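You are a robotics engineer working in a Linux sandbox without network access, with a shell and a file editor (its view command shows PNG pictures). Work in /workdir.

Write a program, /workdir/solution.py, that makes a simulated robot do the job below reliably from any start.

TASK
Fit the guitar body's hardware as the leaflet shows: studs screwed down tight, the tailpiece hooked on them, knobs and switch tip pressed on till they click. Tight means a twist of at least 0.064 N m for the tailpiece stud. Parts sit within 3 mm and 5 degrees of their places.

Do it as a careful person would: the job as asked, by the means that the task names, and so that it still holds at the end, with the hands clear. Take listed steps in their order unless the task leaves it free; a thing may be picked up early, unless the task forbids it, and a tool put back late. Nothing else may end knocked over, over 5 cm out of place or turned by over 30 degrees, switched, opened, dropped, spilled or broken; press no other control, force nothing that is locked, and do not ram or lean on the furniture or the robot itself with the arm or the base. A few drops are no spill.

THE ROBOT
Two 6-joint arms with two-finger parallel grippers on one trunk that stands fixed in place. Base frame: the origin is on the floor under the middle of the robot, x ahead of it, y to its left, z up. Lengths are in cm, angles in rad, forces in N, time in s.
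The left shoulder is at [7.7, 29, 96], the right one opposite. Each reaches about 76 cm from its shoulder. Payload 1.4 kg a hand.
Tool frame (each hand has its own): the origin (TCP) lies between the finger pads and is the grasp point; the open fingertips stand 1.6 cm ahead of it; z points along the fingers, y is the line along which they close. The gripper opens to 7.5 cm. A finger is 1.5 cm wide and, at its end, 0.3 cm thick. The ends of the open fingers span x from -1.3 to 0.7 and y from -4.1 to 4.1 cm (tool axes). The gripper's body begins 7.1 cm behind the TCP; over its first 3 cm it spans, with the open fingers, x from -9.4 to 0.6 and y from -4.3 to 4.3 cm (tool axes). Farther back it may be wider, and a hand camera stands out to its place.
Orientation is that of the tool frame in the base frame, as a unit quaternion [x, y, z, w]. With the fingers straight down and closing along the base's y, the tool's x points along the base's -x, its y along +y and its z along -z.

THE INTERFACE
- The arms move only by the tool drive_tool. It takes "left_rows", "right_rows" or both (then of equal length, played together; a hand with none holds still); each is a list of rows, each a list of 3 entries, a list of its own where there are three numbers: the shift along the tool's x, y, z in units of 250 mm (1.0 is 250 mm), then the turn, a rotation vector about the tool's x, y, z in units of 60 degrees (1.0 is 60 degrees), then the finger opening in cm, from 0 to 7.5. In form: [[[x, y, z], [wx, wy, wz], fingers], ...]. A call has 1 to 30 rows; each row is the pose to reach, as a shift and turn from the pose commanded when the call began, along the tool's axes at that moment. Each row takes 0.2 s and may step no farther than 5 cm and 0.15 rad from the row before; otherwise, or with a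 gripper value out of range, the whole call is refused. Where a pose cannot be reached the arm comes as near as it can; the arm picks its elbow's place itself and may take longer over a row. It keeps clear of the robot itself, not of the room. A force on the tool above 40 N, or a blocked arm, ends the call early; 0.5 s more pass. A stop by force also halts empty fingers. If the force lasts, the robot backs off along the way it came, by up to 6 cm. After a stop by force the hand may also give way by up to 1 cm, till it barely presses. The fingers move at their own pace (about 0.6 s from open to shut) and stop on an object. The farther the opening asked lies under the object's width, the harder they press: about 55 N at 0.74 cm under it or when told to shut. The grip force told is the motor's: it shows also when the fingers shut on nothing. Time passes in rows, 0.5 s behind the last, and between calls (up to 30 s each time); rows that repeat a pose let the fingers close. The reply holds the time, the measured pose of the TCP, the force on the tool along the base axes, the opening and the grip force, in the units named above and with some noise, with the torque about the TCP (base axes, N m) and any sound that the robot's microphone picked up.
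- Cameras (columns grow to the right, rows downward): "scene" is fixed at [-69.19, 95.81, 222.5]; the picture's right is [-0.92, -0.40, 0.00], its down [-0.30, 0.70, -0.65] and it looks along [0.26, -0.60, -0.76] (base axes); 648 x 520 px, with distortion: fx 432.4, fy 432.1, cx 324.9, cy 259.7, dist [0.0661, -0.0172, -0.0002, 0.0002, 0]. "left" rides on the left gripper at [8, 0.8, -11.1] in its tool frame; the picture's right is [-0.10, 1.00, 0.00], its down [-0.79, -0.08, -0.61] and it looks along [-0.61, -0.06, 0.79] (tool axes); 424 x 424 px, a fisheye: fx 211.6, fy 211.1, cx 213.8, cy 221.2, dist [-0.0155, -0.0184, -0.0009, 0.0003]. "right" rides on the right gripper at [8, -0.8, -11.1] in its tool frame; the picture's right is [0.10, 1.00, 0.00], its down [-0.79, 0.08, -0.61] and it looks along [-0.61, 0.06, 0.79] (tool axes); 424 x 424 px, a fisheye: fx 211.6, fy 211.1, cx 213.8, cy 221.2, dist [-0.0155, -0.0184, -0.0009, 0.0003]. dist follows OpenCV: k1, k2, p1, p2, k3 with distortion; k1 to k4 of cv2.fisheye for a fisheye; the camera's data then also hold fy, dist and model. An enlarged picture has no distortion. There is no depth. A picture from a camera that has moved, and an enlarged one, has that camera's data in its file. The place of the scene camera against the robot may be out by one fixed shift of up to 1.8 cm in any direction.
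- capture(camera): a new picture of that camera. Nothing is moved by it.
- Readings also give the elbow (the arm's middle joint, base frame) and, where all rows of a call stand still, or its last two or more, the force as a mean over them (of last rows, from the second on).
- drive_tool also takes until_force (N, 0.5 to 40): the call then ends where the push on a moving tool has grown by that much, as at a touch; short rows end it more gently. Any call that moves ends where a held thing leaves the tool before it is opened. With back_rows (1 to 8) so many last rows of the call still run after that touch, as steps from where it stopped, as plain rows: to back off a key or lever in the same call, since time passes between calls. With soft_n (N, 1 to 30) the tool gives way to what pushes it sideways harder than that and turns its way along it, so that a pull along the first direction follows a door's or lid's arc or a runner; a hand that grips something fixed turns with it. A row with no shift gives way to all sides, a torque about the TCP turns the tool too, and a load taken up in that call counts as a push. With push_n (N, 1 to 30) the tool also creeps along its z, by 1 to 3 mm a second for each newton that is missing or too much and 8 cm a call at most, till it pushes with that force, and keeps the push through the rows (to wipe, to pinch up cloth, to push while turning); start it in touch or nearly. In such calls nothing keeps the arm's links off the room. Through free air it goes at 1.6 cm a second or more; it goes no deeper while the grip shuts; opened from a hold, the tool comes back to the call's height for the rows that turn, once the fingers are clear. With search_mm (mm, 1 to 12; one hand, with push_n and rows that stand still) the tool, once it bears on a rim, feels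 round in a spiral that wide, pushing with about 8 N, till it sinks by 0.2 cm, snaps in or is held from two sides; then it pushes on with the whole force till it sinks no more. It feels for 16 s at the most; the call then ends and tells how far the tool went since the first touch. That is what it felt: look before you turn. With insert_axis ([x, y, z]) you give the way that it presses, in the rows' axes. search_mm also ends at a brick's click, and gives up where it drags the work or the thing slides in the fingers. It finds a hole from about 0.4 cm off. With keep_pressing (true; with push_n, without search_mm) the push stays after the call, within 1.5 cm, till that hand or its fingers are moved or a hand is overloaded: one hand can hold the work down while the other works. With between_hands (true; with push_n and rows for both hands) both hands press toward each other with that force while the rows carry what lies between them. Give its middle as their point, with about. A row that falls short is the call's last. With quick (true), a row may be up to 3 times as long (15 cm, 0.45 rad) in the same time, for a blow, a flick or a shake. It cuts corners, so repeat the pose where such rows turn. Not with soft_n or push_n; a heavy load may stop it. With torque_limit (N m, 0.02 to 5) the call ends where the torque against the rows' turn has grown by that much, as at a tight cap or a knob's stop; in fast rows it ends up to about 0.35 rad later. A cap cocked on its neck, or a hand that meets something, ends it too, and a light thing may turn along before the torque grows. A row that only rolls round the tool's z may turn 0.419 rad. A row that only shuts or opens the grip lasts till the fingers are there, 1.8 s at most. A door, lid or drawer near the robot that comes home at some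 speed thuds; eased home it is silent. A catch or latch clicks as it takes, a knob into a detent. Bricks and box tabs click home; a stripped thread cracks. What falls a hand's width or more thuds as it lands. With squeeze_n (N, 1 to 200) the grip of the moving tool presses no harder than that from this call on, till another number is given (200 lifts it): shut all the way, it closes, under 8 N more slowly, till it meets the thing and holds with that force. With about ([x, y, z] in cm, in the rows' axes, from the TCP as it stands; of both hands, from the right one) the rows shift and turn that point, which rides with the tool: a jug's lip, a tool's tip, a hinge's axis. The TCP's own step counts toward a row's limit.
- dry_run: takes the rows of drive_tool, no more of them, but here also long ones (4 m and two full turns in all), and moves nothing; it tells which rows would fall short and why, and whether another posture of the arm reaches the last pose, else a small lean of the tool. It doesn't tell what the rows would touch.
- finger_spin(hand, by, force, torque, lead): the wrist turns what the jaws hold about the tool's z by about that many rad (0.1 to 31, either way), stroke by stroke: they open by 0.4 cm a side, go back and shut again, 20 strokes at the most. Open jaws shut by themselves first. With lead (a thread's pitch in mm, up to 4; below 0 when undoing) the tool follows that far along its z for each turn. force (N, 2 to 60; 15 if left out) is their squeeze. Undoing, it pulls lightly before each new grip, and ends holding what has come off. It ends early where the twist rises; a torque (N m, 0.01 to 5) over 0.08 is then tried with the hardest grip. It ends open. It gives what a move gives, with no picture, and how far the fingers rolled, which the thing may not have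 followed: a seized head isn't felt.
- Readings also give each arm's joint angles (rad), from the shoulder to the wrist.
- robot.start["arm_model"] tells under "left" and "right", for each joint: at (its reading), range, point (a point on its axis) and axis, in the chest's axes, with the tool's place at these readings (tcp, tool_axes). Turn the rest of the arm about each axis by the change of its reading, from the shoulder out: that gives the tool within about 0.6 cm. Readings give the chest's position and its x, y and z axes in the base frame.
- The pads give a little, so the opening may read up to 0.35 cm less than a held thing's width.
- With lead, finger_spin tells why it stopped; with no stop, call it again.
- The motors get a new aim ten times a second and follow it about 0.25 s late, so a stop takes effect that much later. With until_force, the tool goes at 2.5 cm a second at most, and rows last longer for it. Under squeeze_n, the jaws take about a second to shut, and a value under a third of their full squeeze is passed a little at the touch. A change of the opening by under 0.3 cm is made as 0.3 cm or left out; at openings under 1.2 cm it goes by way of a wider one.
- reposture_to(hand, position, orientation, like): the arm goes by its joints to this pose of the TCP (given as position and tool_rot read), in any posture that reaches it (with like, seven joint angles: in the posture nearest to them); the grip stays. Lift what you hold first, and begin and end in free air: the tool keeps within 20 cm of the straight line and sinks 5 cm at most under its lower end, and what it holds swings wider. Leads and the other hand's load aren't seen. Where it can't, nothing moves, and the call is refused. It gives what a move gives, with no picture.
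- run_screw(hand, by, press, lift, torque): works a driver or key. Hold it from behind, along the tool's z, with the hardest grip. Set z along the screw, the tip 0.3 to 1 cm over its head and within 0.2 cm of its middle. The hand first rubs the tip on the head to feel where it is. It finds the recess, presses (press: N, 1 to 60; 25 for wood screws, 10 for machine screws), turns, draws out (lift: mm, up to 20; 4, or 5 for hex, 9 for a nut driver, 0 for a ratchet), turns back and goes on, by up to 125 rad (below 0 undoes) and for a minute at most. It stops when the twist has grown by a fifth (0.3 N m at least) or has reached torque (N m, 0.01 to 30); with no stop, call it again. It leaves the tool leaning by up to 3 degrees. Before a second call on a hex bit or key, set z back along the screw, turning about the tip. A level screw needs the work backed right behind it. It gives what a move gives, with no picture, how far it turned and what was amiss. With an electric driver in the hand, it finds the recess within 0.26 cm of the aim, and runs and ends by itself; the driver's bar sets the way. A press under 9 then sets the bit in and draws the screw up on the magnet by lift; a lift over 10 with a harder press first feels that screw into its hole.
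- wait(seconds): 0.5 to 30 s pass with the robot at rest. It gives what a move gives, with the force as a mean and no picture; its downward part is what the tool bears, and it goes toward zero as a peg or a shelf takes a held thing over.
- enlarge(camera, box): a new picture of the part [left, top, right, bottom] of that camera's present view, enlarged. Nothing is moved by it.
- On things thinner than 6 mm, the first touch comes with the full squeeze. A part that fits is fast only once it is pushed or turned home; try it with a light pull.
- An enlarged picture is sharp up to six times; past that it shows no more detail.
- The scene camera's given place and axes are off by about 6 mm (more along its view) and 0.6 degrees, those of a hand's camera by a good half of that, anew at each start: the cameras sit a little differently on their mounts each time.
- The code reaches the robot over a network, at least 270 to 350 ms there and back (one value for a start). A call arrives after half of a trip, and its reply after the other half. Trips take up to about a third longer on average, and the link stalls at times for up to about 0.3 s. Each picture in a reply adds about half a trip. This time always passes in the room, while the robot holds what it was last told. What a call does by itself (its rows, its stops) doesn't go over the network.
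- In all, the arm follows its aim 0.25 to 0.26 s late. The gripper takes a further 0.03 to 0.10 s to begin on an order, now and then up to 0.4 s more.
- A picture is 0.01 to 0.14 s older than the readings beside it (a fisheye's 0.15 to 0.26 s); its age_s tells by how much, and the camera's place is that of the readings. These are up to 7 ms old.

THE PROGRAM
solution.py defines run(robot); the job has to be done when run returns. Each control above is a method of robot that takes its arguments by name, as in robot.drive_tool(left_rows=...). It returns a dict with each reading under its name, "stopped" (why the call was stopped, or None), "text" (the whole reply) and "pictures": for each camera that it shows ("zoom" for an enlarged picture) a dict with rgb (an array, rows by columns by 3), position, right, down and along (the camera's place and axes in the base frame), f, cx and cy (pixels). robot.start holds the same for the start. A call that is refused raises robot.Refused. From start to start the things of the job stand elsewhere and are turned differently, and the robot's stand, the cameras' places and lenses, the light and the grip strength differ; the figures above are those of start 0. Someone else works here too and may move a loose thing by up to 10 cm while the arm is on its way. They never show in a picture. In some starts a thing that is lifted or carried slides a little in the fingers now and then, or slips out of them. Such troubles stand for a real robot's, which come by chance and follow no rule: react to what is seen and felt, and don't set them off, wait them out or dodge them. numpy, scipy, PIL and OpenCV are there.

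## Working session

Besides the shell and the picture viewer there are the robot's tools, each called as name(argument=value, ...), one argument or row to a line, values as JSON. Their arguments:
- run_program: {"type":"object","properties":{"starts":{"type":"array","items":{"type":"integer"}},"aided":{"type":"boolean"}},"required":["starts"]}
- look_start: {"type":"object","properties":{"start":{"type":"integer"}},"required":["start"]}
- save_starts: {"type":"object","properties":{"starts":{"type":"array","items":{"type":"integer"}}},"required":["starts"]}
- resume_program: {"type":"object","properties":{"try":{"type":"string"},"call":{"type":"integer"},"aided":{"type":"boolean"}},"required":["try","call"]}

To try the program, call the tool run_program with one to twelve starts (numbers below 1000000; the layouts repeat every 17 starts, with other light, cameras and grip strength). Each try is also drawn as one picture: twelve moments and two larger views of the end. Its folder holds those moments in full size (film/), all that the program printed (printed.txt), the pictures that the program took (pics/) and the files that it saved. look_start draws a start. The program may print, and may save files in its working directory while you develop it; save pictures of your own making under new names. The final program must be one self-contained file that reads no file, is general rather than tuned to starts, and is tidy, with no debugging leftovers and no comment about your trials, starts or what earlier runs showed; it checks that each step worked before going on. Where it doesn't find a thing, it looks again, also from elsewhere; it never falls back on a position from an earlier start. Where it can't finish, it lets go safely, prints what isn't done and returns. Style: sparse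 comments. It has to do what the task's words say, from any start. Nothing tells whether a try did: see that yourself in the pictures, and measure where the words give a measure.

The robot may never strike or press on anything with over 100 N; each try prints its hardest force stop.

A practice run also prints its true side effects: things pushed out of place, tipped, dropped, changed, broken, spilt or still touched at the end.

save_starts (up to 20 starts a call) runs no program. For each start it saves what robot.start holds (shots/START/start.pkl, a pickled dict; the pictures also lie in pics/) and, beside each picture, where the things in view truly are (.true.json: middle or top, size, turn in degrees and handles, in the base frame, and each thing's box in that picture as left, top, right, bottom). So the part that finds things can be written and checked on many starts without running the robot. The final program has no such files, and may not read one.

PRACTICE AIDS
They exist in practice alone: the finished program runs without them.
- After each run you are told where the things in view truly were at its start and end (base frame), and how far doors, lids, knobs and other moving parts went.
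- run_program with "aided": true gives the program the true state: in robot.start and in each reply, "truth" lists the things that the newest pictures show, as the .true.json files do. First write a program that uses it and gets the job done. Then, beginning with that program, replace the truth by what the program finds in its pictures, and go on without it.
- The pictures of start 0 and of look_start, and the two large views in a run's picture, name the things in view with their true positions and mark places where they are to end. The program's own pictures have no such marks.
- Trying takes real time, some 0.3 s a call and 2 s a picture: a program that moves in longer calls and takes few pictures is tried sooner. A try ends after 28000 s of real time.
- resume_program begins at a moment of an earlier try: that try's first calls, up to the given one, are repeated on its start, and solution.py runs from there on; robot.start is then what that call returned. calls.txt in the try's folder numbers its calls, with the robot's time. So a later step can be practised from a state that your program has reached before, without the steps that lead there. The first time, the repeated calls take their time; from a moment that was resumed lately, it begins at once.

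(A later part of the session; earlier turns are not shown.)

```bash
cd /workdir; cat runs/086_start139/log.txt | head -70; ls runs/086_start139 runs/086_start139/pics | head -80; cat /tmp/t.py | head -60; cat runs/085_start139/printed.txt
```

```text
      sight l 0.65 n=585 [-0.36  1.32 -0.45 -2.66 -1.91 -0.15]
      sight l 0.66 n=498 [-0.06 -0.21  0.18 -0.18 -0.03 -0.08]
      fingers l 0.75 [-0.34 -0.01 -0.3  -0.21  0.11  0.06]
      sight l 0.64 n=381 [-0.07 -0.05 -0.03 -0.31  0.01  0.14]
      sight l 0.72 n=427 [-0.    0.11  0.06  0.05  0.37 -0.01]
      sight l 0.71 n=321 [-0.15  0.04  0.19 -0.04  0.08 -0.02]
      sight l 0.71 n=382 [ 0.03 -0.06  0.01 -0.22  0.08 -0.05]
      sight l 0.70 n=392 [-0.13  0.04  0.11  0.33 -0.05  0.11]
  lead [-9.7 24.9 -2.4] switch tip 0.28 [-9.9 25.1 -2. ]
  lead [ 1.4 24.3 -2.4] stud 0.33 [ 0.  25.  -1.8]
  lead [-10.   30.5  -2.4] switch tip 0.27 [-10.2  30.4  -2. ]
  lead [ 0.7 32.1 -2.4] knob 0.33 [ 0.3 30.6 -1.7]
  lead [-0.3 25.2 -2.4] stud 0.32 [-0.5 24.9 -2.3]
scan 0 [('parts board', 0.85, array([-2.8, 28.1, -3.6]), 3)]
checkpoint c0 call 23 t 39.4
      sight l 0.68 n=386 [-0.09  0.03 -0.03 -0.01 -0.02  0.14]
  lead [ 4.4 24.  -3.3] pickup -0.03 [ 3.9 26.1 -1.7]
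  lead [ 4.8 32.6  1.1] pickup 0.00 [0.  0.  1.1]
  lead [ 3.9 25.6 -1.3] tailpiece 0.44 [ 3.8 25.6 -1.4]
  lead [ 3.6 31.1 -1.5] bridge 0.81 [ 3.5 31.  -1.5]
  lead [ 8.  34.5 -2.4] switch tip 0.21 [ 9.  34.6 -3.9]
  lead [ 6.  27.2 -2.4] switch tip 0.42 [ 6.3 26.  -2.4]
  lead [ 1.6 28.1 -2.4] stud 0.37 [ 1.4 27.  -2.3]
  lead [ 3.6 28.4 -2.4] knob 0.09 [ 2.9 29.7 -1.7]
scan 1 [('parts board', 0.85, array([-2.8, 28.1, -3.6]), 3), ('tailpiece', 0.44, array([ 3.8, 25.6, -1.4]), -176), ('bridge', 0.81, array([ 3.5, 31. , -1.5]), 3)]
checkpoint c1 call 33 t 51.2
      sight l 0.74 n=156 [ 0.09 -0.02  0.06 -0.37 -0.14 -0.2 ]
  lead [18.  14.  -3.8] stud 0.90 [18.  13.2 -3.8]
  lead [15.5 25.6 -3.8] stud 0.79 [15.4 25.5 -3.8]
scan 2 [('parts board', 0.85, array([-2.8, 28.1, -3.6]), 3), ('tailpiece', 0.44, array([ 3.8, 25.6, -1.4]), -176), ('bridge', 0.81, array([ 3.5, 31. , -1.5]), 3), ('stud', 0.9, array([18. , 13.2, -3.8]), -8), ('stud', 0.79, array([15.4, 25.5, -3.8]), 76)]
checkpoint c2 call 37 t 64.6
runs/086_start139:
c0.ck
c1.ck
c2.ck
calls.txt
film
film.png
log.pkl
log.txt
pics
printed.txt
solution.py
views.pkl

runs/086_start139/pics:
000_left.json
000_left.png
000_right.json
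000_right.png
000_scene.json
000_scene.png
005_left.json
005_left.png
008_left.json
008_left.png
009_zoom.json
009_zoom.png
010_zoom.json
010_zoom.png
012_left.json
012_left.png
016_left.json
016_left.png
019_left.json
019_left.png
021_left.json
021_left.png
025_left.json
025_left.png
026_zoom.json
026_zoom.png
027_zoom.json
027_zoom.png
028_zoom.json
028_zoom.png
030_zoom.json
030_zoom.png
031_zoom.json
031_zoom.png
034_left.json
034_left.png
035_zoom.json
035_zoom.png
036_zoom.json
036_zoom.png
037_zoom.json
037_zoom.png
038_zoom.json
038_zoom.png
040_zoom.json
040_zoom.png
041_zoom.json
041_zoom.png
042_zoom.json
042_zoom.png
043_zoom.json
043_zoom.png
046_left.json
046_left.png
047_zoom.json
047_zoom.png
048_zoom.json
048_zoom.png
import sys,json,pickle,glob,time,numpy as np,cv2
from PIL import Image
G={'__name__':'s'}; exec(open('/workdir/solution.py').read(),G); globals().update({k:v for k,v in G.items() if not k.startswith('__')})
class R:
    start=pickle.load(open(sorted(glob.glob('/workdir/shots/*/start.pkl'))[0],'rb'))
    Refused=Exception
def pic(run,n):
    f=glob.glob('/workdir/runs/%s/pics/%03d_*.png'%(run,n))[0]; p=json.load(open(f[:-4]+'.json')); p['rgb']=np.array(Image.open(f).convert('RGB')); return p
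def cam(b,p,B):
    T=pose(np.array(p['position'])-B,np.array([p['right'],p['down'],p['along']]).T); u,_,v=np.linalg.svd(T[:3,:3]); T[:3,:3]=u@v
    s=Shot(p,T); tool=T@inv(b.left.mount)
    for h in Fingers(7.5).hulls()+Fingers(0).hulls(): s.block(apply(tool,h),3)
    for d in ([1.5,1.5,1,4,4,4],[.4,.4,.4,1,1,1]):
        fit=b.align(Sketch(b.body.edges),[s],spread(np.eye(4),d),T[:3,3]); s.T=inv(fit.T)@s.T
    return s,fit.support
if __name__=='__main__':
    b=Fitter(R()); b.lost=8; t=Thing(PICKUP,b.seats[0].goal,1.5); t.fitted=True; b.things=[t]
    run='079_start128'; B=np.array([49.5,8.05,78.4])
    for w,z,r,c in ((233,234,3.8,7),(242,243,3.8,7),(249,250,1.4,4),(294,295,1.4,4)):
        while not glob.glob('/workdir/runs/%s/pics/%03d_[lr]*.png'%(run,w)): w-=1
        s,sup=cam(b,pic(run,w),B); close=Shot(pic(run,z),s.T)
        for spot in ([-3.7,7.6,2.23],[-1.7,5.6,2.23])[:1+(r>2)]:
            t0=time.time(); f=b.matches(PICKUP,close,np.array(spot),r,c)
            print(w,z,'%.2f'%sup,[(round(float(x[0]),2),np.round(PICKUP.centre(x[1]),1),int(angle(x[1][:3,2],Z))) for x in f[:4]],'%.1fs'%(time.time()-t0))
            show('%d %.2f'%(z,f[0][0]),close,[(PICKUP.shape,f[0][1])])
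    mont([i[1] for i in G['IMS']],3,'/tmp/m.png',[i[0] for i in G['IMS']])
Trying again: the pickup is gone
Giving up: no tailpiece is to be seen
Not fitted: tailpiece, bridge, knob, knob, knob, switch tip
```

```bash
cd /workdir; cat src/n_job.py; cat src/m_work.py
```

```text
# ---------------------------------------------------------------- the job

class Seat:
    """A place on the body, the thing meant for it, and whether that has been made fast there."""

    def __init__(self, part, at, z):
        self.part, self.goal, self.thing, self.plan, self.fast = part, pose(np.r_[at, z]), None, None, False

    @property
    def rest(self):
        """The pose to which the part sinks by itself."""
        mouth, _, depth = FEEDS[self.part]
        return pose(np.r_[self.goal[:2, 3], mouth - depth])

    @property
    def done(self):
        return self.fast and self.thing.fitted


class Fitter(Handler):
    def __init__(self, robot):
        super().__init__(robot)
        self.seats = [Seat(part, at, z) for part, places, z in (
            (PICKUP, CAVITIES, -1.2), (STUD, BUSHINGS, -0.92), (TAILPIECE, [(0, 8.92)], 0.14),
            (BRIDGE, [POSTS.mean(0)], 0.7), (KNOB, POTS, 0.31), (TIP, [SWITCH], 0.76)) for at in places]
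        self.shaken = False

    def sits(self, thing, goal):
        """Whether a thing is on its fitting, by a look from one side or another."""
        for _ in range(2):
            arm, distance = self.nearer(goal[:3, 3]), 13 + 0.6 * thing.part.shape.span
            self.use(arm)
            self.travel(arm, self.viewpoint(arm, thing.part.centre(goal), distance, 1, thing.eyes[-2:]))
            thing.eyes.append(arm.camera[:3, 3])
            with suppress(Trouble):
                self.inspect(arm, thing, goal)
                return True
        return False

    def fetch(self, seat):
        """Takes up a thing for a seat, unless the last one turns out to sit there."""
        last = thing = seat.thing
        if last and last not in self.things and last.centre[2] > -1:
            with suppress(Trouble):
                self.retrieve(last, seat.rest)
        if not (last in self.things and last.near(seat.goal[:3, 3], 2)):
            thing = seat.thing = self.find(seat.part, last.centre if last else self.busy.tool[:3, 3])
        if thing.near(seat.goal[:3, 3], 1) and self.sits(thing, seat.goal):
            return
        self.locate(thing)
        thing.fitted = height_on(seat.part, thing.T, seat.goal) is not None
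        if not thing.fitted:
            if thing is not last or not seat.plan:
                seat.plan = Plan(self, thing, seat.rest)
            seat.fast, thing.clicked, thing.home = False, False, None
            self.grab(thing, seat.plan)

    def advance(self, seat):
        """Takes the next step toward filling a seat."""
        thing, part = seat.thing, seat.part
        if thing and thing.arm:
            arm, (T, final) = thing.arm, seat.plan.place()
            if not final:
                return self.lay(thing, T)
            self.shaken = True
            (self.hook if part is TAILPIECE else self.feed)(thing, T)
            thing.fitted = True
            if thing.clicked or not part.round:
                seat.fast = self.inspect(arm, thing, seat.goal) < 0.3
        elif thing and thing.fitted:
            self.shaken |= part.round
            seat.fast = not part.round or (self.screw if part is STUD else self.press)(thing, seat.goal)
        else:
            self.fetch(seat)

    def fill(self, seat):
        patience = 45
        while not seat.done:
            patience -= 1
            if patience < 0 and seat.thing and seat.thing.clicked:
                return
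            if patience < 0:
                raise Hopeless('the %s would not go into its place' % seat.part.name)
            try:
                if self.shaken and not self.busy.held:
                    self.shaken = False
                    with suppress(Trouble):
                        self.trace(self.busy)
                if self.blind > 1:
                    self.reorient(self.busy)
                self.advance(seat)
            except (Trouble, ValueError, cv2.error) as trouble:
                print('Trying again:', trouble)
                patience -= 2
                self.recover(seat.thing)
        seat.thing.home = seat.goal

    def recover(self, thing):
        if thing:
            thing.failures += 1
            thing.eyes.append(self.busy.camera[:3, 3])
        if thing in self.things and not thing.fitted and not thing.arm:
            if thing.failures > 1 and thing.score < 0.57:
                self.things.remove(thing)
                self.duds += [thing.centre] * 2
            thing.score = min(thing.score, max(thing.score - 0.35, 0.55))
        if thing and thing.arm:
            with suppress(Trouble):
                thing.arm.jaws(0)
                self.watch(thing)

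    def review(self):
        """Looks whether everything is still in its place."""
        for side in (0, 1):
            seats = [seat for seat in self.seats if (seat.goal[1, 3] > 1) == side]
            arm, middle = self.busy, np.mean([seat.goal[:3, 3] for seat in seats], 0)
            with suppress(Trouble):
                self.travel(arm, self.viewpoint(arm, middle, 24, 8))
                self.view(arm)
            for seat in seats:
                with suppress(Trouble):
                    self.inspect(arm, seat.thing, seat.goal, arm.picture(*self.close_up(seat.thing)))

    def work(self):
        self.survey()
        for seat in self.seats:
            self.fill(seat)
        self.review()
        for seat in self.seats:
            self.fill(seat)

    def leave(self):
        """Puts down whatever is still held and takes both hands away."""
        for seat in self.seats:
            thing = seat.thing
            if thing and thing.arm:
                thing.sound = False
                with suppress(Trouble):
                    self.lay(thing, seat.plan.place()[0])
            if thing and thing.arm:
                with suppress(Trouble):
                    drop = self.relief().clearance(thing.points, 0).min()
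                    thing.arm.line(raised(thing.arm.tool, -max(drop - 0.2, 0)))
                    self.release(thing)
        for arm in self.arms:
            for _ in range(2):
                with suppress(Trouble):
                    self.park(arm)


def run(robot):
    fitter = Fitter(robot)
    try:
        fitter.work()
    except Exception as reason:
        print('Giving up:', reason)
    fitter.leave()
    undone = [seat.part.name for seat in fitter.seats if not seat.done]
    print('Not fitted: ' + ', '.join(undone) if undone else 'All the hardware is fitted.')
# ---------------------------------------------------------------- handling

TIPS = np.array([0, 0, 1.5])
# The height at which a part meets its fitting, how far it must sink to be in, and how far it sinks freely.
FEEDS = {PICKUP: (0, 0.5, 1.05), STUD: (0.12, 0.15, 0.3), TAILPIECE: (0.14, 0, 0), BRIDGE: (1.64, 0.5, 0.9),
         KNOB: (1.43, 0.35, 0.8), TIP: (1.91, 0.35, 0.56)}


def height_on(part, T, goal):
    """How far above its goal a part sits on its fitting; None if it isn't on it."""
    error = gap(goal, part.nearest(T, goal))
    askew = np.degrees(norm(error[3:5 if part.round else 6]))
    lean, height = (9, 1.05) if part.round else (4, 0.27)
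    return error[2] if norm(error[:2]) < 0.25 and askew < lean and -0.4 < error[2] < height else None


class Handler(Finder):
    def close_up(self, thing):
        return thing.centre, 1.2 + 1.2 * thing.part.shape.span

    def rake(self, thing):
        """Draws a far part nearer with the flat of the shut fingers, which reach farther that way than in a hold."""
        arm, relief = self.nearer(thing.centre), Relief(self.relief(thing).height, thing.centre)
        out, (side, lean) = (thing.centre - arm.cal.shoulder) * [1, 1, 0], combinations((-1, 1), range(41, 60, 3))
        R, back = facing(heading(out) + 90 * side, 0, -side * lean), pose(-3.5 * unit(out))
        end = np.r_[thing.centre[:2], thing.points[:, 2].max() - 0.4] + 1.1 * unit(out)
        H = pose(end - R @ (1.7 * Z), R)
        cost = self.strain(arm, H, 0, relief) + self.strain(arm, back @ H, 0, relief) + lean / 40
        blocked = relief.at(apply(back, thing.points), 0.5).max() > thing.part.floor(thing.T) + 0.3
        if norm(out) < 58 or blocked or cost.min() == np.inf:
            return False
        H = H[cost.argmin()]
        self.use(arm)
        arm.jaws(0, squeeze_n=20)
        self.travel(arm, raised(H, 2), 1)
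        arm.line(raised(H, 0.4))
        arm.feel(H, [0.2, 0.2, 0.1, 3, 3, 5], TIPS)
        note('down', self, arm, H)
        arm.line(back @ H, 1)
        arm.line(raised(arm.tool, 3))
        thing.T, thing.shunned = pose(-1.3 * unit(out)) @ thing.T, []
        return True

    def grab(self, thing, plan):
        part, (cost, arm, K, opening, sound) = thing.part, plan.pick()
        if cost > 15 and self.rake(thing):
            return
        if cost == np.inf:
            self.doubt(thing)
            raise Trouble('no hold of the %s will do' % part.name)
        self.use(arm)
        thing.shunned.append(thing.T @ K)
        arm.jaws(opening)
        hover = 0.35 + thing.points[:, 2].max() - apply(thing.T @ K, Fingers(0).points())[:, 2].min()
        self.travel(arm, raised(thing.T @ K, hover), 1)
        close, relief = self.view(arm, self.close_up(thing))[1], self.relief(thing)
        fit = self.refit(part, thing.T, [close], looseness(thing.T, 0.25, 3, 0.15), relief, 0.7)
        shown = (close.shows(thing.points) & ~relief.hides(thing.points + 0.15 * Z, close.eye)).mean()
        note('hover', self, thing, close, fit, shown)
        if fit.all_round(close) > (0.25 if shown > 0.9 else 0.35):
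            thing.T = part.nearest(fit.T, thing.T)
        elif shown > 0.9:
            raise Trouble('the %s is not under the hand' % part.name)
        H = thing.T @ K
        arm.settle(raised(H, hover), [0.15, 0.15, 0.3, 1, 1, 2], TIPS, 3)
        arm.line(raised(H, 0.2))
        arm.feel(H, [0.08, 0.08, 0.05, 0.7, 0.7, 1.5], TIPS, 4)
        note('down', self, arm, H)
        arm.jaws(0, squeeze_n=part.squeeze)
        if arm.width < 0.6 * part.size.min():
            arm.jaws(opening)
            arm.line(raised(arm.tool, 2))
            raise Trouble('the fingers missed the %s' % part.name)
        T, arm.held, thing.arm, thing.width, thing.sound = thing.T, thing, arm, arm.width, sound
        thing.T = T
        arm.line(raised(arm.tool, 2))
        thing.G = self.squeezed(thing)
        thing.taken, thing.score = thing.shunned.pop(), 1.5
        self.regard(thing, arm.picture(*self.close_up(thing)), 0.15)

    def squeezed(self, thing):
        """The pose in the hand after the pads have centred the part and turned it flat to themselves."""
        G, part = thing.G, thing.part
        if part.round:
            wide = abs(thing.width - part.size[2]) < abs(thing.width - part.size[0])
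            ends = abs(G[1, 2]) > (0.5 if wide else 0.85)
            R = swing(G[:3, 2], np.sign(G[1, 2]) * Y if ends else unit(G[:3, 2] * [1, 0, 1]))
        else:
            R = swing(G[:3, 1], np.sign(G[1, 1]) * Y)
        pivot = apply(G, part.waist * Z)
        G = pose(pivot, R) @ pose(-pivot) @ G
        return pose(-part.centre(G)[1] * Y) @ G

    def regard(self, thing, shot, slack=0.05):
        """Finds the held part in the fingers, where it may have slid."""
        arm, part, T = thing.arm, thing.part, thing.T
        if arm.width < 0.6 * part.size.min():
            self.release(thing, 3)
            self.forget(thing)
        aslant = max(norm(np.cross(T[:3, 2], unit(thing.centre - shot.eye))), 0.15) if part.round else 1
        relief = self.relief()
        prior = spread(arm.tool, [slack, 0.05, slack, 1.5 * aslant, 25 * slack * aslant, 1.5 * aslant])
        fit = self.refit(part, T, [shot], prior, relief, 3 * slack + 0.1)
        score = fit.all_round(shot)
        note('regard', self, thing, shot, fit, score)
        if score < 0.4:
            prior, pivot = spread(arm.tool, [0.4, 0.1, 0.4, 5, 10, 5]), apply(arm.tool, 1.2 * Z)
            starts = [moved(T, np.r_[arm.tool[:3, :3] @ [x, 0, z], arm.tool[:3, 1] * a], pivot) for x, z, a in
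                      zip(*combinations((-0.5, 0, 0.5), (-0.4, 0, 0.4), (-0.5, -0.25, 0, 0.25, 0.5)))]
            other = max((self.refit(part, U, [shot], prior, relief) for U in starts), key=lambda f: f.all_round(shot))
            note('regard', self, thing, shot, other, other.all_round(shot))
            if other.all_round(shot) > max(score + 0.1, 0.45):
                fit, score = other, other.all_round(shot)
        if score > 0.32:
            thing.T = part.nearest(fit.T, T)
        thing.sound &= score > 0.32 and abs(thing.G[1, 2]) < 0.12 and (part.round or abs(thing.G[1, 0]) < 0.12)

    def watch(self, thing):
        self.regard(thing, self.view(thing.arm, self.close_up(thing))[1])

    def release(self, thing, rise=2.5):
        arm = thing.arm
        T, thing.arm, arm.held = thing.T, None, None
        thing.T = T
        arm.jaws(min(max(arm.width, thing.width) + 0.9, 7.5))
        arm.line(raised(arm.tool, rise))

    def carry(self, thing, T):
        G = thing.G
        self.travel(thing.arm, T @ inv(G), 1)
        self.watch(thing)
        if norm(gap(G, thing.G) * [1, 1, 1, 3, 3, 3]) > 0.5:
            raise Trouble('the %s slid in the fingers' % thing.part.name)

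    def holding(self, thing, T):
        """The tool pose that has the held thing at T."""
        return thing.part.nearest(T, thing.T) @ inv(thing.G)

    def lay(self, thing, T):
        """Sets the held thing down on the body's top, to be taken anew."""
        arm = thing.arm
        self.carry(thing, raised(T, 1.2))
        H = self.holding(thing, T)
        H = raised(H, max(0, 0.05 - self.relief().clearance(apply(H, Fingers(arm.width + 0.9).points()), 0).min()))
        arm.line(raised(H, 0.2))
        arm.feel(H, [0.3, 0.3, 0.05, 2, 2, 5], TIPS)
        if thing.part is TIP and T[2, 2] > 0.97:
            arm.push(arm.tool, -3 * Z, thing.G[:3, 3])
            arm.relax()
        note('lay', self, thing)
        self.release(thing)
        thing.eyes = []

    def touch(self, thing, H):
        """The height that the held thing seems to have when it is set down lightly from the tool pose H."""
        arm, point = thing.arm, thing.G[:3, 3]
        arm.line(raised(H, 0.35))
        arm.settle(raised(H, 0.3), [0.1, 0.1, 0.15, 2, 2, 8], point, 4)
        arm.feel(H, [0.15, 0.15, 0.07, 2, 2, 8], point)
        arm.push(H, -3 * Z, point)
        arm.relax()
        height = thing.T[2, 3]
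        note('touch', self, thing, H)
        arm.line(raised(arm.tool, 0.4))
        return height

    def feed(self, thing, goal):
        """Lowers the held part into or onto its fitting, as far as it goes under a light push."""
        arm, part = thing.arm, thing.part
        mouth, enough, depth = FEEDS[part]
        fine = np.array([0.04, 0.04, 0.07, 0.8, 0.8, 4 if part.round else 0.3])

        def at(z, offset=0):
            return self.holding(thing, pose(offset + (z - goal[2, 3]) * Z) @ goal)

        self.carry(thing, raised(goal, mouth + 1 - goal[2, 3]))
        across = unit(arm.tool[:3, 1] * [1, 1, 0])
        if part is STUD:
            mouth = np.clip(self.touch(thing, at(mouth, 0.55 * across)), mouth - 0.4, mouth + 0.4)
        for a, b in ((0, 0), (1, 0), (-1, 0), (2, 0), (-2, 0), (0, 1), (0, -1))[:5 + 2 * (thing.failures > 0)]:
            offset = 0.11 * (a * np.cross(across, Z) + b * across)
            arm.line(at(mouth + 0.3, offset))
            arm.settle(at(mouth + 0.25, offset), 2 * fine, thing.G[:3, 3], 4)
            self.watch(thing)
            if not thing.sound:
                break
            arm.settle(at(mouth + 0.15, offset), fine, thing.G[:3, 3], 8)
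            for z in np.linspace(mouth - 0.1, mouth - depth, 2 + int(depth / 0.3)):
                arm.feel(at(z, offset * (z > mouth - enough)), fine * (1 if z > mouth - enough else 2), thing.G[:3, 3])
                note('feed', self, thing, goal, z)
                if thing.T[2, 3] > z + 0.2:
                    break
            for force in (3, 6):
                if force == 3 or thing.T[2, 3] > mouth - max(enough, depth - 0.4):
                    arm.push(at(thing.T[2, 3], offset), -force * Z, thing.G[:3, 3])
                    arm.relax()
                    note('feed', self, thing, goal, -force)
            self.watch(thing)
            if thing.T[2, 3] < mouth - enough and norm((thing.T - goal)[:2, 3]) < 0.45:
                if part in CLICKS:
                    self.click(arm, thing, at(thing.T[2, 3]), thing.G[:3, 3], CLICKS[part])
                return self.release(thing)
            arm.line(raised(arm.tool, max(0.1, mouth + 0.3 - thing.T[2, 3])))
        thing.sound = False
        raise Trouble('the %s did not go in' % part.name)

    def click(self, arm, thing, H, point, most):
        """Bears down harder and harder from the pose H, until the thing is heard to snap on.

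        A push that is cut short as blocked falls short of its force, so one more may follow.
        """
        arm.heard = ''
        with suppress(Trouble):
            for force in range(7, 38, 6):
                reply = arm.push(raised(H, np.clip(gap(H, arm.tool)[2], -0.6, 0)), -force * Z, point)
                note('press', self, arm, H, force)
                if 'snap' in arm.heard or force >= most + 6 * bool(reply['stopped']):
                    break
        arm.relax()
        thing.clicked |= 'snap' in arm.heard

    def hook(self, thing, goal):
        """Slides the tailpiece's slots onto the necks of the studs, gently enough not to shift the body."""
        arm, fine = thing.arm, np.array([0.04, 0.1, 0.03, 0.7, 0.4, 0.5])

        def at(y, z):
            return self.holding(thing, pose([0, y, z]) @ goal @ pose(R=turn(Y, tilt)))

        self.carry(thing, pose([0, 1.7, 1.8]) @ goal)
        for z, tilt in ((0, 0), (0.07, 0), (-0.06, 0), (0.13, 0), (-0.13, 0), (0, 1.3), (0, -1.3)):
            arm.line(at(1.7, 0.3))
            arm.feel(at(1.6, z + 0.05), 2 * fine, thing.G[:3, 3], 4)
            self.watch(thing)
            arm.feel(at(1.5, z), fine, thing.G[:3, 3], 6)
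            with suppress(Trouble):
                for y in (1.15, 0.8, 0.45, 0.1):
                    arm.feel(at(y, z), fine, thing.G[:3, 3])
                    note('feed', self, thing, goal, y)
                    if thing.T[1, 3] > goal[1, 3] + y + 0.3:
                        break
            for force in (2, 4):
                arm.push(at(thing.T[1, 3] - goal[1, 3], z), -force * Y, thing.G[:3, 3])
                note('feed', self, thing, goal, -force)
            arm.relax()
            self.watch(thing)
            if thing.T[1, 3] < goal[1, 3] + 0.15:
                return self.release(thing)
            arm.line(at(1.7, z), 0.6)
        thing.sound = False
        raise Trouble('the tailpiece did not go on')

    def inspect(self, arm, thing, goal, close=None):
        """How far above its goal a part sits on its fitting."""
        part, relief = thing.part, self.relief(thing)
        close = close or self.view(arm, self.close_up(thing))[1]
        fits = [self.refit(part, raised(goal, height), [close], spread(goal, [0.06, 0.06, 0.3, 2, 2, 1.5]), relief)
                for height in (0, 0.35, 0.7, 1.05)]
        fit = max(fits, key=lambda f: f.all_round(close))
        note('inspect', self, thing, goal, close, fit)
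        height = height_on(part, fit.T, goal)
        thing.fitted = height is not None and fit.all_round(close) > (0.5 if part is TIP else 0.33)
        if not thing.fitted:
            raise Trouble('the %s is not seen in its place' % part.name)
        thing.T = fit.T
        return height

    def screw(self, thing, goal):
        """Turns a stud down, stroke by stroke, until the wrist's lag and torque show twice that the fingers slip."""
        options, relief = [], self.relief(thing)
        for arm in self.arms:
            out = heading(goal[:3, 3] - arm.cal.shoulder)
            for lean in (0, 3, 6, 9, 12):
                R = turn(level(out - 90), lean) @ facing(out + np.linspace(97, -97, 10), 0)
                H = pose(goal[:3, 3] + 1.47 * Z - R @ [-0.05, 0, 1.7], R)
                options.append((np.minimum(self.strain(arm, H, 2.6, relief), 50).mean() + lean / 8, arm, H))
        _, arm, H = min(options, key=lambda o: o[0])
        self.use(arm)
        arm.jaws(2.6)
        self.travel(arm, raised(H[0], 2.2), 1)
        height, twists, tight = max(self.inspect(arm, thing, goal), 0), thing.twists, False
        arm.line(raised(H[0], height))
        arm.settle(raised(H[0], height), [0.12, 0.12, 0.1, 2, 2, 5], TIPS, 3)

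        def stroke(poses, **options):
            path = [arm.q]
            for T in poses:
                path.append(arm.reach(T, path[-1], arm.way))
            reply = arm.follow(path[2:], quick=True, **options)
            note('stroke', self, arm, options)
            return np.inf if reply['stopped'] else 10 * (arm.q[5] - arm.aim[5]) + arm.twist

        for _ in range(18):
            arm.jaws(0, squeeze_n=30)
            if arm.width < 0.9:
                break
            lower = max(height - 0.068, 0)
            twists.append(stroke(raised(H, np.linspace(height, lower, len(H)) - 0.08), free=False))
            height, tight = lower, len(twists) > 1 and min(twists[-2:]) > np.clip(min(twists) + 0.26, 0.42, 0.57)
            if tight:
                break
            arm.jaws(2.6)
            stroke(raised(H[::-1], height))
        arm.jaws(2.6)
        arm.line(raised(arm.tool, 2.5))
        return self.inspect(arm, thing, goal) < 0.22 and tight

    def press(self, thing, goal):
        """Presses on a part with shut fingers until it clicks."""
        R = facing(*combinations(range(-180, 180, 15), (-12, -6, 0)))
        H, relief, options = hand(apply(goal, thing.part.size * Z), R, 0), self.relief(thing), []
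        for arm in self.arms:
            cost = self.strain(arm, H, 0, relief, 37) + 5 * abs(R[:, 2, 0]) + shunning(H, thing.shunned)
            cost += (arm is not self.busy) + max(norm(goal[:3, 3] - arm.cal.shoulder) - 45, 0) / 4
            options.append((cost.min(), arm, H[cost.argmin()]))
        _, arm, H = min(options, key=lambda o: o[0])
        self.use(arm)
        thing.shunned.append(H)
        arm.jaws(0, squeeze_n=20)
        self.travel(arm, raised(H, 3), 1)
        height = max(self.inspect(arm, thing, goal), 0.1)
        if thing.clicked and height < 0.3:
            return True
        arm.line(raised(H, height + 0.3))
        arm.settle(raised(H, height + 0.15), [0.06, 0.06, 0.1, 2, 2, 5], TIPS, 5)
        arm.feel(raised(H, height - 0.1), [0.06, 0.06, 0.1, 2, 2, 5], TIPS, 2)
        self.click(arm, thing, raised(H, height), TIPS, 37)
        arm.line(raised(H, 3))
        return self.inspect(arm, thing, goal) < (0.3 if thing.clicked else 0.05)
```

```bash
cd /workdir; python3 - <<'E'
from PIL import Image
import glob
fs=['runs/086_start139/pics/034_left.png','runs/086_start139/pics/037_zoom.png','runs/086_start139/pics/035_zoom.png']+sorted(glob.glob('runs/085_start139/pics/609*.png')+glob.glob('runs/085_start139/pics/61[01]*.png'))
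print(fs)
W=Image.new('RGB',(424*3,424*2))
for i,f in enumerate(fs[:6]): W.paste(Image.open(f).convert('RGB').resize((424,424)),(424*(i%3),424*(i//3)))
W.save('/tmp/m.png')
E
cat src/d_shot.py; cat src/j_bench.py | head -130; cat dev/hz.py
```

```text
['runs/086_start139/pics/034_left.png', 'runs/086_start139/pics/037_zoom.png', 'runs/086_start139/pics/035_zoom.png', 'runs/085_start139/pics/609_zoom.png', 'runs/085_start139/pics/610_zoom.png', 'runs/085_start139/pics/611_zoom.png']
# ---------------------------------------------------------------- pictures

def sample(image, u):
    u = np.asarray(u, np.float32)
    flat = u.reshape(-1, 2)
    flat = np.pad(flat, ((0, -len(flat) % 256 or 256), (0, 0))).reshape(-1, 256, 2)
    values = cv2.remap(image, flat, None, cv2.INTER_LINEAR, borderMode=cv2.BORDER_REPLICATE)
    return values.reshape((-1,) + image.shape[2:])[:u.size // 2].reshape(u.shape[:-1] + image.shape[2:])


class Shot:
    """A picture and the pose T of the camera that took it."""

    def __init__(self, picture, T):
        self.T = T
        self.k = np.array(picture['dist']) if picture.get('model') == 'fisheye' else None
        self.f = np.array([picture['f'], picture.get('fy', picture['f'])])
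        self.c = np.array([picture['cx'], picture['cy']]) - (0 if self.k is None else 0.5)
        self.rgb = cv2.GaussianBlur(picture['rgb'].astype(np.float32), (0, 0), 0.8)
        self.size = np.array(self.rgb.shape[1::-1])
        self.seen = np.zeros(self.rgb.shape[:2], np.float32)
        self.seen[3:-3, 3:-3] = 1
        if self.k is not None:
            self.seen *= norm(self.pixels() - self.c, axis=-1) < 0.93 * self.f[0]

    @property
    def eye(self):
        return self.T[:3, 3]

    def pixels(self):
        return np.stack(np.meshgrid(np.arange(self.size[0]), np.arange(self.size[1])), -1)

    def project(self, P):
        C = (np.asarray(P, float) - self.eye) @ self.T[:3, :3]
        if self.k is None:
            return C[..., :2] / np.maximum(C[..., 2:], 0.05) * self.f + self.c
        r = norm(C[..., :2], axis=-1, keepdims=True) + 1e-9
        t = np.minimum(np.arctan2(r, C[..., 2:]), 1.6)
        return C[..., :2] / r * t * np.polyval(np.r_[self.k[::-1], 1], t * t) * self.f + self.c

    def ray(self, u):
        x = (np.asarray(u, float) - self.c) / self.f
        r = t = norm(x, axis=-1, keepdims=True) + 1e-9
        if self.k is None:
            t = np.arctan(r)
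        else:
            for _ in range(6):
                t = np.minimum(r / np.polyval(np.r_[self.k[::-1], 1], t * t), 1.6)
        return np.concatenate([x / r * np.sin(t), np.cos(t)], -1) @ self.T[:3, :3].T

    def on_level(self, u, z):
        d = self.ray(u)
        return self.eye + d * (z - self.eye[2]) / np.minimum(d[..., 2:], -0.02)

    def scale(self, P):
        """Pixels per cm at a point."""
        across = unit(np.cross(P - self.eye, self.T[:3, 1]))
        return norm(self.project(P + 0.01 * across) - self.project(P), axis=-1) * 100

    def shows(self, P):
        return sample(self.seen, self.project(P)) > 0.99

    def block(self, points, margin=2):
        """Marks the convex hull of some points as hidden."""
        points = np.asarray(points, float)
        if self.k is not None:
            step = np.linspace(0, 1, 5)[:, None, None, None]
            few = points[::1 + len(points) // 24]
            points = np.vstack([points, (few * step + few[:, None] * (1 - step)).reshape(-1, 3)])
        points = points[(points - self.eye) @ self.T[:3, 2] > 0.5]
        if len(points) > 2:
            hull = cv2.convexHull(np.round(np.clip(self.project(points), -9000, 9000)).astype(np.int32))
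            cv2.fillConvexPoly(self.seen, hull, 0)
            cv2.polylines(self.seen, [hull], True, 0, 2 * int(margin) + 1)

    def plan(self, P):
        """The logarithm of the colours, with the hues stressed, over a grid of points; and which of them show."""
        middle = P[len(P) // 2, len(P) // 2]
        u, blur = self.project(P), 0.4 * self.scale(middle) * norm(P[1, 0] - P[0, 0])
        colour = np.log(30 + sample(cv2.GaussianBlur(self.rgb, (0, 0), blur) if blur > 0.6 else self.rgb, u))
        return 2.5 * colour - 1.5 * colour.mean(-1, keepdims=True), sample(self.seen, u)

    def teal(self):
        r, g = self.rgb[..., 0], self.rgb[..., 1]
        return 250 * np.clip((g - r) / (g + r + 25), -0.02, 0.2)


def match(samples, shot, reach, channel=None):
    """Seeks an edge across each sample. With a channel, it must fall toward the outside."""
    P = samples[:, 0]
    u = shot.project(P)
    along = unit(shot.project(P + 0.01 * samples[:, 1]) - u)
    n = along[:, ::-1] * [1, -1]
    n *= np.where((n * (shot.project(P + 0.01 * samples[:, 2]) - u)).sum(1) < 0, -1, 1)[:, None]
    offset = np.arange(-np.ceil(reach) - 1.5, np.ceil(reach) + 1.6, 0.5)
    line = u[:, None] + n[:, None] * offset[:, None]
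    image = shot.rgb if channel is None else channel
    profile = sum(sample(image, line + k * along[:, None]) for k in (-1.2, 0, 1.2)) / 3
    rise = profile[:, 2:] - profile[:, :-2]
    if channel is None:
        strength = 100 * norm(rise, axis=2) / (40 + profile[:, 1:-1].mean(2))
    else:
        strength = -rise
    a, b, c, offset = strength[:, :-2], strength[:, 1:-1], strength[:, 2:], offset[2:-2]
    clear = sample(shot.seen, line[:, 2:-2]) > 0.99
    peak = (b >= a) & (b > c) & (b > 3.5) & clear
    score = peak * np.sqrt(np.clip(b, 0, 25)) * np.exp(-0.5 * (offset / (0.7 * reach)) ** 2)
    i, k = np.arange(len(u)), score.argmax(1)
    a, b, c = a[i, k], b[i, k], c[i, k]
    shift = offset[k] + np.clip(0.25 * (a - c) / np.minimum(a - 2 * b + c, -1e-6), -0.25, 0.25)
    return u + n * shift[:, None], n, (score[i, k] > 0) * np.minimum(b / 10, 1)


class Fit:
    """Moves a shape's pose T until its edges lie on those of the pictures.

    The prior is a covariance (or six deviations) of the shift and of the turn about the pivot.
    """

    def __init__(self, shape, T, shots, prior, reaches, pivot=None, channel=None, mean=None):
        pivot = T[:3, 3] if pivot is None else pivot
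        prior = np.asarray(prior, float)
        stiff = inv(np.diag(prior ** 2) if prior.ndim == 1 else prior)
        channels = [channel(shot) if channel else None for shot in shots]
        mean = T if mean is None else mean
        x, self.T = np.r_[apply(T @ inv(mean), pivot) - pivot, gap(mean, T)[3:]], T
        for reach in reaches:
            found = []
            for shot, image in zip(shots, channels):
                local = shape.edges(apply(inv(self.T), shot.eye))
                samples = carried(self.T, local)
                keep = shot.shows(samples[:, 0])
                if keep.sum() > 2:
                    px = np.clip(reach * np.median(shot.scale(samples[keep, 0])), 1.5, 45)
                    found.append((shot, local[keep, 0], max(px / 3, 0.6), *match(samples[keep], shot, px, image)))
            for _ in range(4):
                self.info, pull, self.hits = np.zeros((6, 6)), np.zeros(6), [np.zeros((0, 4))]
                for shot, local, sigma, u, n, weight in found:
                    P = apply(self.T, local)
                    here = shot.project(P)
                    r = ((here - u) * n).sum(1)
                    G = ((shot.project(P + 0.01 * np.eye(3)[:, None]) - here) * n).sum(2).T * 100
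                    J = np.c_[G, np.cross(P - pivot - x[:3], G)]
                    w = weight / (1 + (r / (1.5 * sigma)) ** 2) ** 2
                    self.hits.append(np.c_[w, P])
                    self.info += J.T * w @ J / sigma ** 2
                    pull += J.T @ (w * r) / sigma ** 2
                x = x - np.linalg.solve(self.info + stiff, pull + stiff @ x)
                self.T = moved(mean, x, pivot)
        self.x, self.hits = x, np.vstack(self.hits)
        self.support = self.hits[:, 0].sum() / max(len(self.hits), 12)

    def all_round(self, shot):
        """Like the support, but low unless edges were found on every side."""
        if len(self.hits) < 12:
            return 0
        u = shot.project(self.hits[:, 1:])
        u = np.linalg.svd(u - u.mean(0), full_matrices=False)[0]
        sector = np.round(np.arctan2(*u.T) * 4 / np.pi).astype(int) % 8
        shares = (np.bincount(sector, self.hits[:, 0], 8) + 0.2) / (np.bincount(sector, minlength=8) + 1)
        return np.exp(np.log(shares + 0.02).mean())


class Bench:
    """Both arms, what they know of the bench, and how they get about over it."""

    def __init__(self, robot):
        self.robot, self.body, self.things = robot, Body(), []
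        self.ground = Relief.bare(self.body)
        self.left, self.right = self.arms = [Arm(robot, side, pose([-42, 0, -78.4])) for side in ('left', 'right')]
        self.busy, self.blind = self.left, 0

    def other(self, arm):
        return self.right if arm is self.left else self.left

    def relief(self, but=None):
        solids = [shape.points + np.r_[at, 0] for at, shape in self.body.fittings]
        for thing in self.things:
            if thing is not but and not thing.arm:
                shape = thing.part.shape
                solids += [apply(thing.T, solid.points) for solid in getattr(shape, 'solids', [shape])]
        return self.ground.plus(solids)

    def strain(self, arm, poses, opening, relief, load=0):
        """How awkward each tool pose is for an arm: infinite where the arm can't safely take it."""
        H, points = poses.reshape(-1, 4, 4), Fingers(0).points()
        opening, sides = np.broadcast_to(opening, poses.shape[:-2]).ravel(), (Fingers(1).points() - points)[:, 1:2]
        cost, q, down = np.full(len(H), np.inf), np.zeros((len(H), 6)), H[:, 2, 2] < -0.5
        q[down] = arm.cal.postures(H[down])
        room = np.minimum(arm.chain.room(q[down]), arm.chain.room(arm.cal.postures(raised(H[down], 2.5))) + 0.02)
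        cost[down] = 2 * pinch(room, 0.06, 0.3)
        back = norm(points - 1.7 * Z, axis=1)
        tips = back < 5.5
        for i in np.array_split(np.flatnonzero(cost < np.inf), 1 + len(H) // 4000):
            P, camera = placed(H[i], points) + sides * (opening[i, None] * H[i, :3, 1])[:, None], H[i] @ arm.mount
            cost[i] += 9 * pinch(arm.chain.apart(q[i], Fingers(4).points()[::3]), 1.3, 5)
            if load:
                cost[i] += 5 * pinch(arm.chain.apart(arm.chain.bearing(q[i], load), Fingers(4).points()[::3]), 0, 3)
            cost[i] += 2 * pinch((relief.clearance(P[:, ~tips], 0.7) / back[~tips]).min(1, initial=1), 0.03, 0.12)
            for within, price in ((0.1, np.inf), (0.2, 1.5), (0.4, 1), (0.7, 0.5)):
                cost[i] += np.where(relief.clearance(P[:, tips], within).min(1, initial=1) < 0.02, price, 0)
            C = unit(placed(inv(camera), self.body.rim[::6]))
            seen = (C[..., 2] > 0.62) & (C[..., 1] < 0.55 * abs(C[..., 0]) - 0.1)
            cost[i] += 1.5 * pinch(seen.mean(1), 0, 0.3)
        return cost.reshape(poses.shape[:-2])

    def travel(self, arm, T, margin=1.5):
        """Moves by the joints, lifted as far as it takes to pass over everything."""
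        if arm.adrift:
            arm.anchor()
        goal, points = arm.cal.posture(T), Fingers(arm.width).points()
        if arm.held:
            points = np.vstack([points, apply(arm.held.G, arm.held.part.shape.points)])
        relief = self.relief().cluttered(max(T[:3, 3], arm.tool[:3, 3], key=lambda p: p[0]))
        n = int(max(norm(T[:3, 3] - arm.tool[:3, 3]) / 3, abs(goal - arm.q).max() / 0.1)) + 2
        path = np.linspace(arm.q, goal, n)
        poses = np.array([arm.cal.predict(q, 0)[0] for q in path])
        lift = np.clip(margin - relief.clearance(placed(poses, points), 1.2).min(1), 0, 10)
        lift = np.maximum(lift, np.maximum(np.r_[lift[1:], 0], np.r_[0, lift[:-1]]))
        lift = np.minimum(np.maximum.accumulate(lift), np.maximum.accumulate(lift[::-1])[::-1])
        up, down = np.arange(0, lift[0] - 0.3, 2.5), np.arange(0, lift[-1] - 0.3, 2.5)[::-1]
        i = np.r_[np.zeros(len(up), int), np.arange(n), np.full(len(down), n - 1)]
        shift = np.outer(np.r_[up, lift, down], Z)
        low, high = arm.chain.range.T
        for _ in range(4):
            way = path[i] + arm.cal.postures(pose(shift) @ poses[i]) - arm.cal.postures(poses[i])
            way = np.clip(way, low + [0.03, 0.03, 0.35, 0.03, 0.03, 0.03], high - 0.03)
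            shift[:, 0] += np.maximum(3.3 - arm.chain.apart(way, points), 0)
        arm.follow(np.vstack([way[1:-1], goal]))

    def park(self, arm):
        q = arm.chain.postures(pose([25, 50 if arm is self.left else -50, 98], DOWN))
        if abs(q - arm.q).max() > 0.1:
            self.travel(arm, arm.cal.predict(q, 0)[0], 4)

    def use(self, arm):
        """Clears the way for an arm and, the first time, lets it find its bearings."""
        self.busy = arm
        self.park(self.other(arm))
        if not arm.cal.sightings:
            self.calibrate(arm)

    def viewpoint(self, arm, point, distance, radius, avoid=()):
        """An easy pose that has the surroundings of a point in clear view, from another side than some eyes."""
        R = facing(*combinations(range(-180, 180, 15), range(-48, 31, 6), (-20, 0, 20)))
        relief, options = self.relief().cluttered(point), []
        around = apply(inv(arm.cal.stand), point + ring(radius, 0, 6)[:, 0])
        for price, back, off, aside in ((0, 1, 10, 0), (1, 1, 0, 25), (1, 1, 0, -25), (1.5, 1.35, 10, 0),
                                        (2, 1.35, 0, 25), (2, 1.35, 0, -25), (3.5, 1.8, 10, 0)):
            if all(cost > price + 3 for cost, _ in options):
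                rays = R @ turn(Y, -off) @ turn(X, aside) @ Z
                eyes = point - back * distance * rays
                H = pose(eyes - R @ arm.mount[:3, 3], R)
                cost = price + self.strain(arm, raised(H, -1), arm.width, relief) + 4 * (1 + rays[:, 2])
                cost += 0.5 * abs(R[:, 2, 1]) + 0.1 * norm(arm.cal.postures(H) - arm.q, axis=1)
                cost += sum(4 * relief.hides(point + up * Z + 0 * rays, eyes) for up in (0.1, 0.5))
                sights = np.linspace(around, apply(inv(arm.cal.stand), eyes)[:, None], 16)[2:]
                cost += 15 * (arm.chain.off_robot(sights).min(0) < 0.8).mean(1)
                cost += sum(4 * pinch(angle(-rays, eye - point), 0, 35) for eye in avoid)
                options.append((cost.min(), H[cost.argmin()]))
        cost, H = min(options, key=lambda o: o[0])
        if cost == np.inf:
            raise Trouble('a spot is out of sight')
        return H

    def view(self, arm, *targets):
        """The whole view and close-ups of (point, span), with their poses put right by the body."""
        shots = [arm.picture()] + [arm.picture(point, span) for point, span in targets]
        self.sight(arm, shots)
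        return shots

    def landmarks(self, shots):
        """The parts that are fast on the body and plain to see, and the pictures with all other parts masked."""
        marks, masked = [], copy.deepcopy(shots)
        for thing in self.things:
            if thing.part in LANDMARKS and thing.fitted and thing.home is not None:
                marks.append(Placed(thing.part.shape, thing.home))
            else:
                for shot in masked:
                    shot.block(thing.points)
        return marks, masked

    def align(self, shape, shots, doubt, pivot, mean=np.eye(4)):
        """Fits edges of the body to pictures, from as far off as the doubt about its pose allows."""
        corners = np.vstack([lever(np.array([x, y, 0]) - pivot)[:2] for x in (-9, 9) for y in (-12, 12)])
        T, reach = mean, 2.5 * np.sqrt(np.diag(corners @ doubt @ corners.T).max())
        if reach > 0.9:
            reaches = np.geomspace(min(reach, 4), 0.4, 5)
            T = Fit(Sketch(self.body.outline), T, shots[:1], doubt, reaches, pivot, Shot.teal).T
        return Fit(shape, T, shots, doubt, np.geomspace(np.clip(reach, 0.3, 0.7), 0.08, 4), pivot, mean=mean)

    def sight(self, arm, shots):
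        """Corrects the arm's calibration, and the pictures' poses, by the edges of the body and the mat."""
# ---- dev harness
import pickle, io, time, os, sys, traceback
np.set_printoptions(precision=3, suppress=True, linewidth=170)
LOG = []
class Tap:
    def __init__(s, robot, n=0):
        s.robot, s.start, s.Refused, s.n = robot, robot.start, robot.Refused, n
        s.truth = {}; s.t = 0
    def __getattr__(s, name):
        def call(**kw):
            r = getattr(s.robot, name)(**kw); s.n += 1; LOG.append((name, kw, r)); s.t = r.get('t', s.t); s.r = r
            if 'truth' in r: s.truth = r['truth']
            extra = [l for l in r['text'].split('\n') if l and not l.startswith(('stops so far', 'left_', 'right_', 'chest', 't:', 'left joints', 'right joints'))]
            if extra and name not in ('capture', 'enlarge'): print('   #%d' % s.n, ' | '.join(extra)[:300])
            return r
        return call
class Pk(pickle.Pickler):
    def persistent_id(s, o):
        if isinstance(o, Tap): return 'robot'
        if isinstance(o, type) and globals().get(o.__name__) is o and o.__module__ == Tap.__module__: return 'c' + o.__name__
        for k, v in SHARED.items():
            if o is v: return 'g' + k
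SHARED = {k: v for k, v in globals().items() if isinstance(v, (Solid, Part))}
def dump(o, f):
    with open(f, 'wb') as h: Pk(h).dump(o)
def load(f, robot=None):
    class Un(pickle.Unpickler):
        def persistent_load(s, k): return robot if k == 'robot' else globals()[k[1:]]
    return Un(open(f, 'rb')).load()
def checkpoint(b, name):
    dump((b.robot.n, b), name + '.ck'); print('checkpoint', name, 'call', b.robot.n, 't', b.robot.t)
def restore(robot, f):
    tap = Tap(robot); tap.n, b = load('/workdir/runs/' + f + '.ck', tap); b.body = Body(); return b
def draw(shot, items, sc=2, col=(255, 0, 255)):
    im = cv2.resize(shot.rgb[:, :, ::-1].astype(np.uint8), None, fx=sc, fy=sc, interpolation=cv2.INTER_CUBIC)
    m = cv2.resize(shot.seen, None, fx=sc, fy=sc) < .5; im[m] = im[m] * .8 + [40, 0, 0]
    for shape, T in items:
        P = apply(T, shape.edges(apply(inv(T), shot.eye))[:, 0])
        for u in shot.project(P):
            if np.abs(u).max() < 3000: cv2.circle(im, tuple(np.round(((u + .5) * sc - .5) * 16).astype(int)), 10, col, -1, cv2.LINE_AA, 4)
    return im
def mont(ims, cols, out='/workdir/dev/m.png', labels=None):
    ims = [i.copy() for i in ims]
    for k, i in enumerate(ims): cv2.putText(i, str(labels[k] if labels else k), (3, 14), 0, .45, (0, 255, 255), 1)
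    h = max(i.shape[0] for i in ims); w = max(i.shape[1] for i in ims)
    ims = [np.pad(i, ((0, h - i.shape[0]), (0, w - i.shape[1]), (0, 0))) for i in ims]
    while len(ims) % cols: ims.append(np.zeros_like(ims[0]))
    cv2.imwrite(out, np.vstack([np.hstack(ims[i:i + cols]) for i in range(0, len(ims), cols)]))
IMS = []
def show(label, shot, items=(), sc=1): IMS.append((label, draw(shot, items, sc)))
def deg(d): return np.r_[d[:3], np.degrees(d[3:])]
def guarded(f):
    def run(robot):
        out=sys.stdout; sys.stdout=open('log.txt','w',buffering=1)
        try: f(robot)
        except Exception: traceback.print_exc(file=sys.stdout)
        sys.stdout=out; L=open('log.txt').read().split('\n')
        print('\n'.join(l[:110] for l in L if l.startswith(('Trying','HOPE','undone','Trace')) or 'Error' in l or ('#' in l[:5] and 'heard: snap' not in l and 'left the' not in l))[-900:])
        for k in range(0, len(IMS), 20): mont([i[1] for i in IMS[k:k + 20]], 5 if len(IMS) > 12 else 4, 'show%d.png' % (k // 20), [i[0] for i in IMS[k:k + 20]])
        dump((robot.start, LOG), 'log.pkl'); dump(VIEWS, 'views.pkl')
    return run
def truth(b, name):
    return [t for t in b.robot.truth if t['name'].endswith(name) and 'centre' in t]

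VIEWS = []
NOTES = {}
def note(kind, *a):
    if kind in NOTES: NOTES[kind](*a)
def _sight(arm, fit, shots):
    print('      sight %s %.2f n=%d' % (arm.side[0], fit.support, len(fit.hits)), np.round(deg(fit.x), 2))
def _fingers(arm, fit, shots): print('      fingers %s %.2f' % (arm.side[0], fit.support), np.round(deg(fit.x), 2))
NOTES.update(sight=_sight, fingers=_fingers)
def body_at(tr):
    B = np.array([t['centre'] for t in tr if t['name'] == 'guitar body'][0]); B[2] = 78.4
    B[:2] = np.round((B[:2] - [4.5, 3]) / 5) * 5 + [4.5, 3]; B[1] += .05
    return B
```

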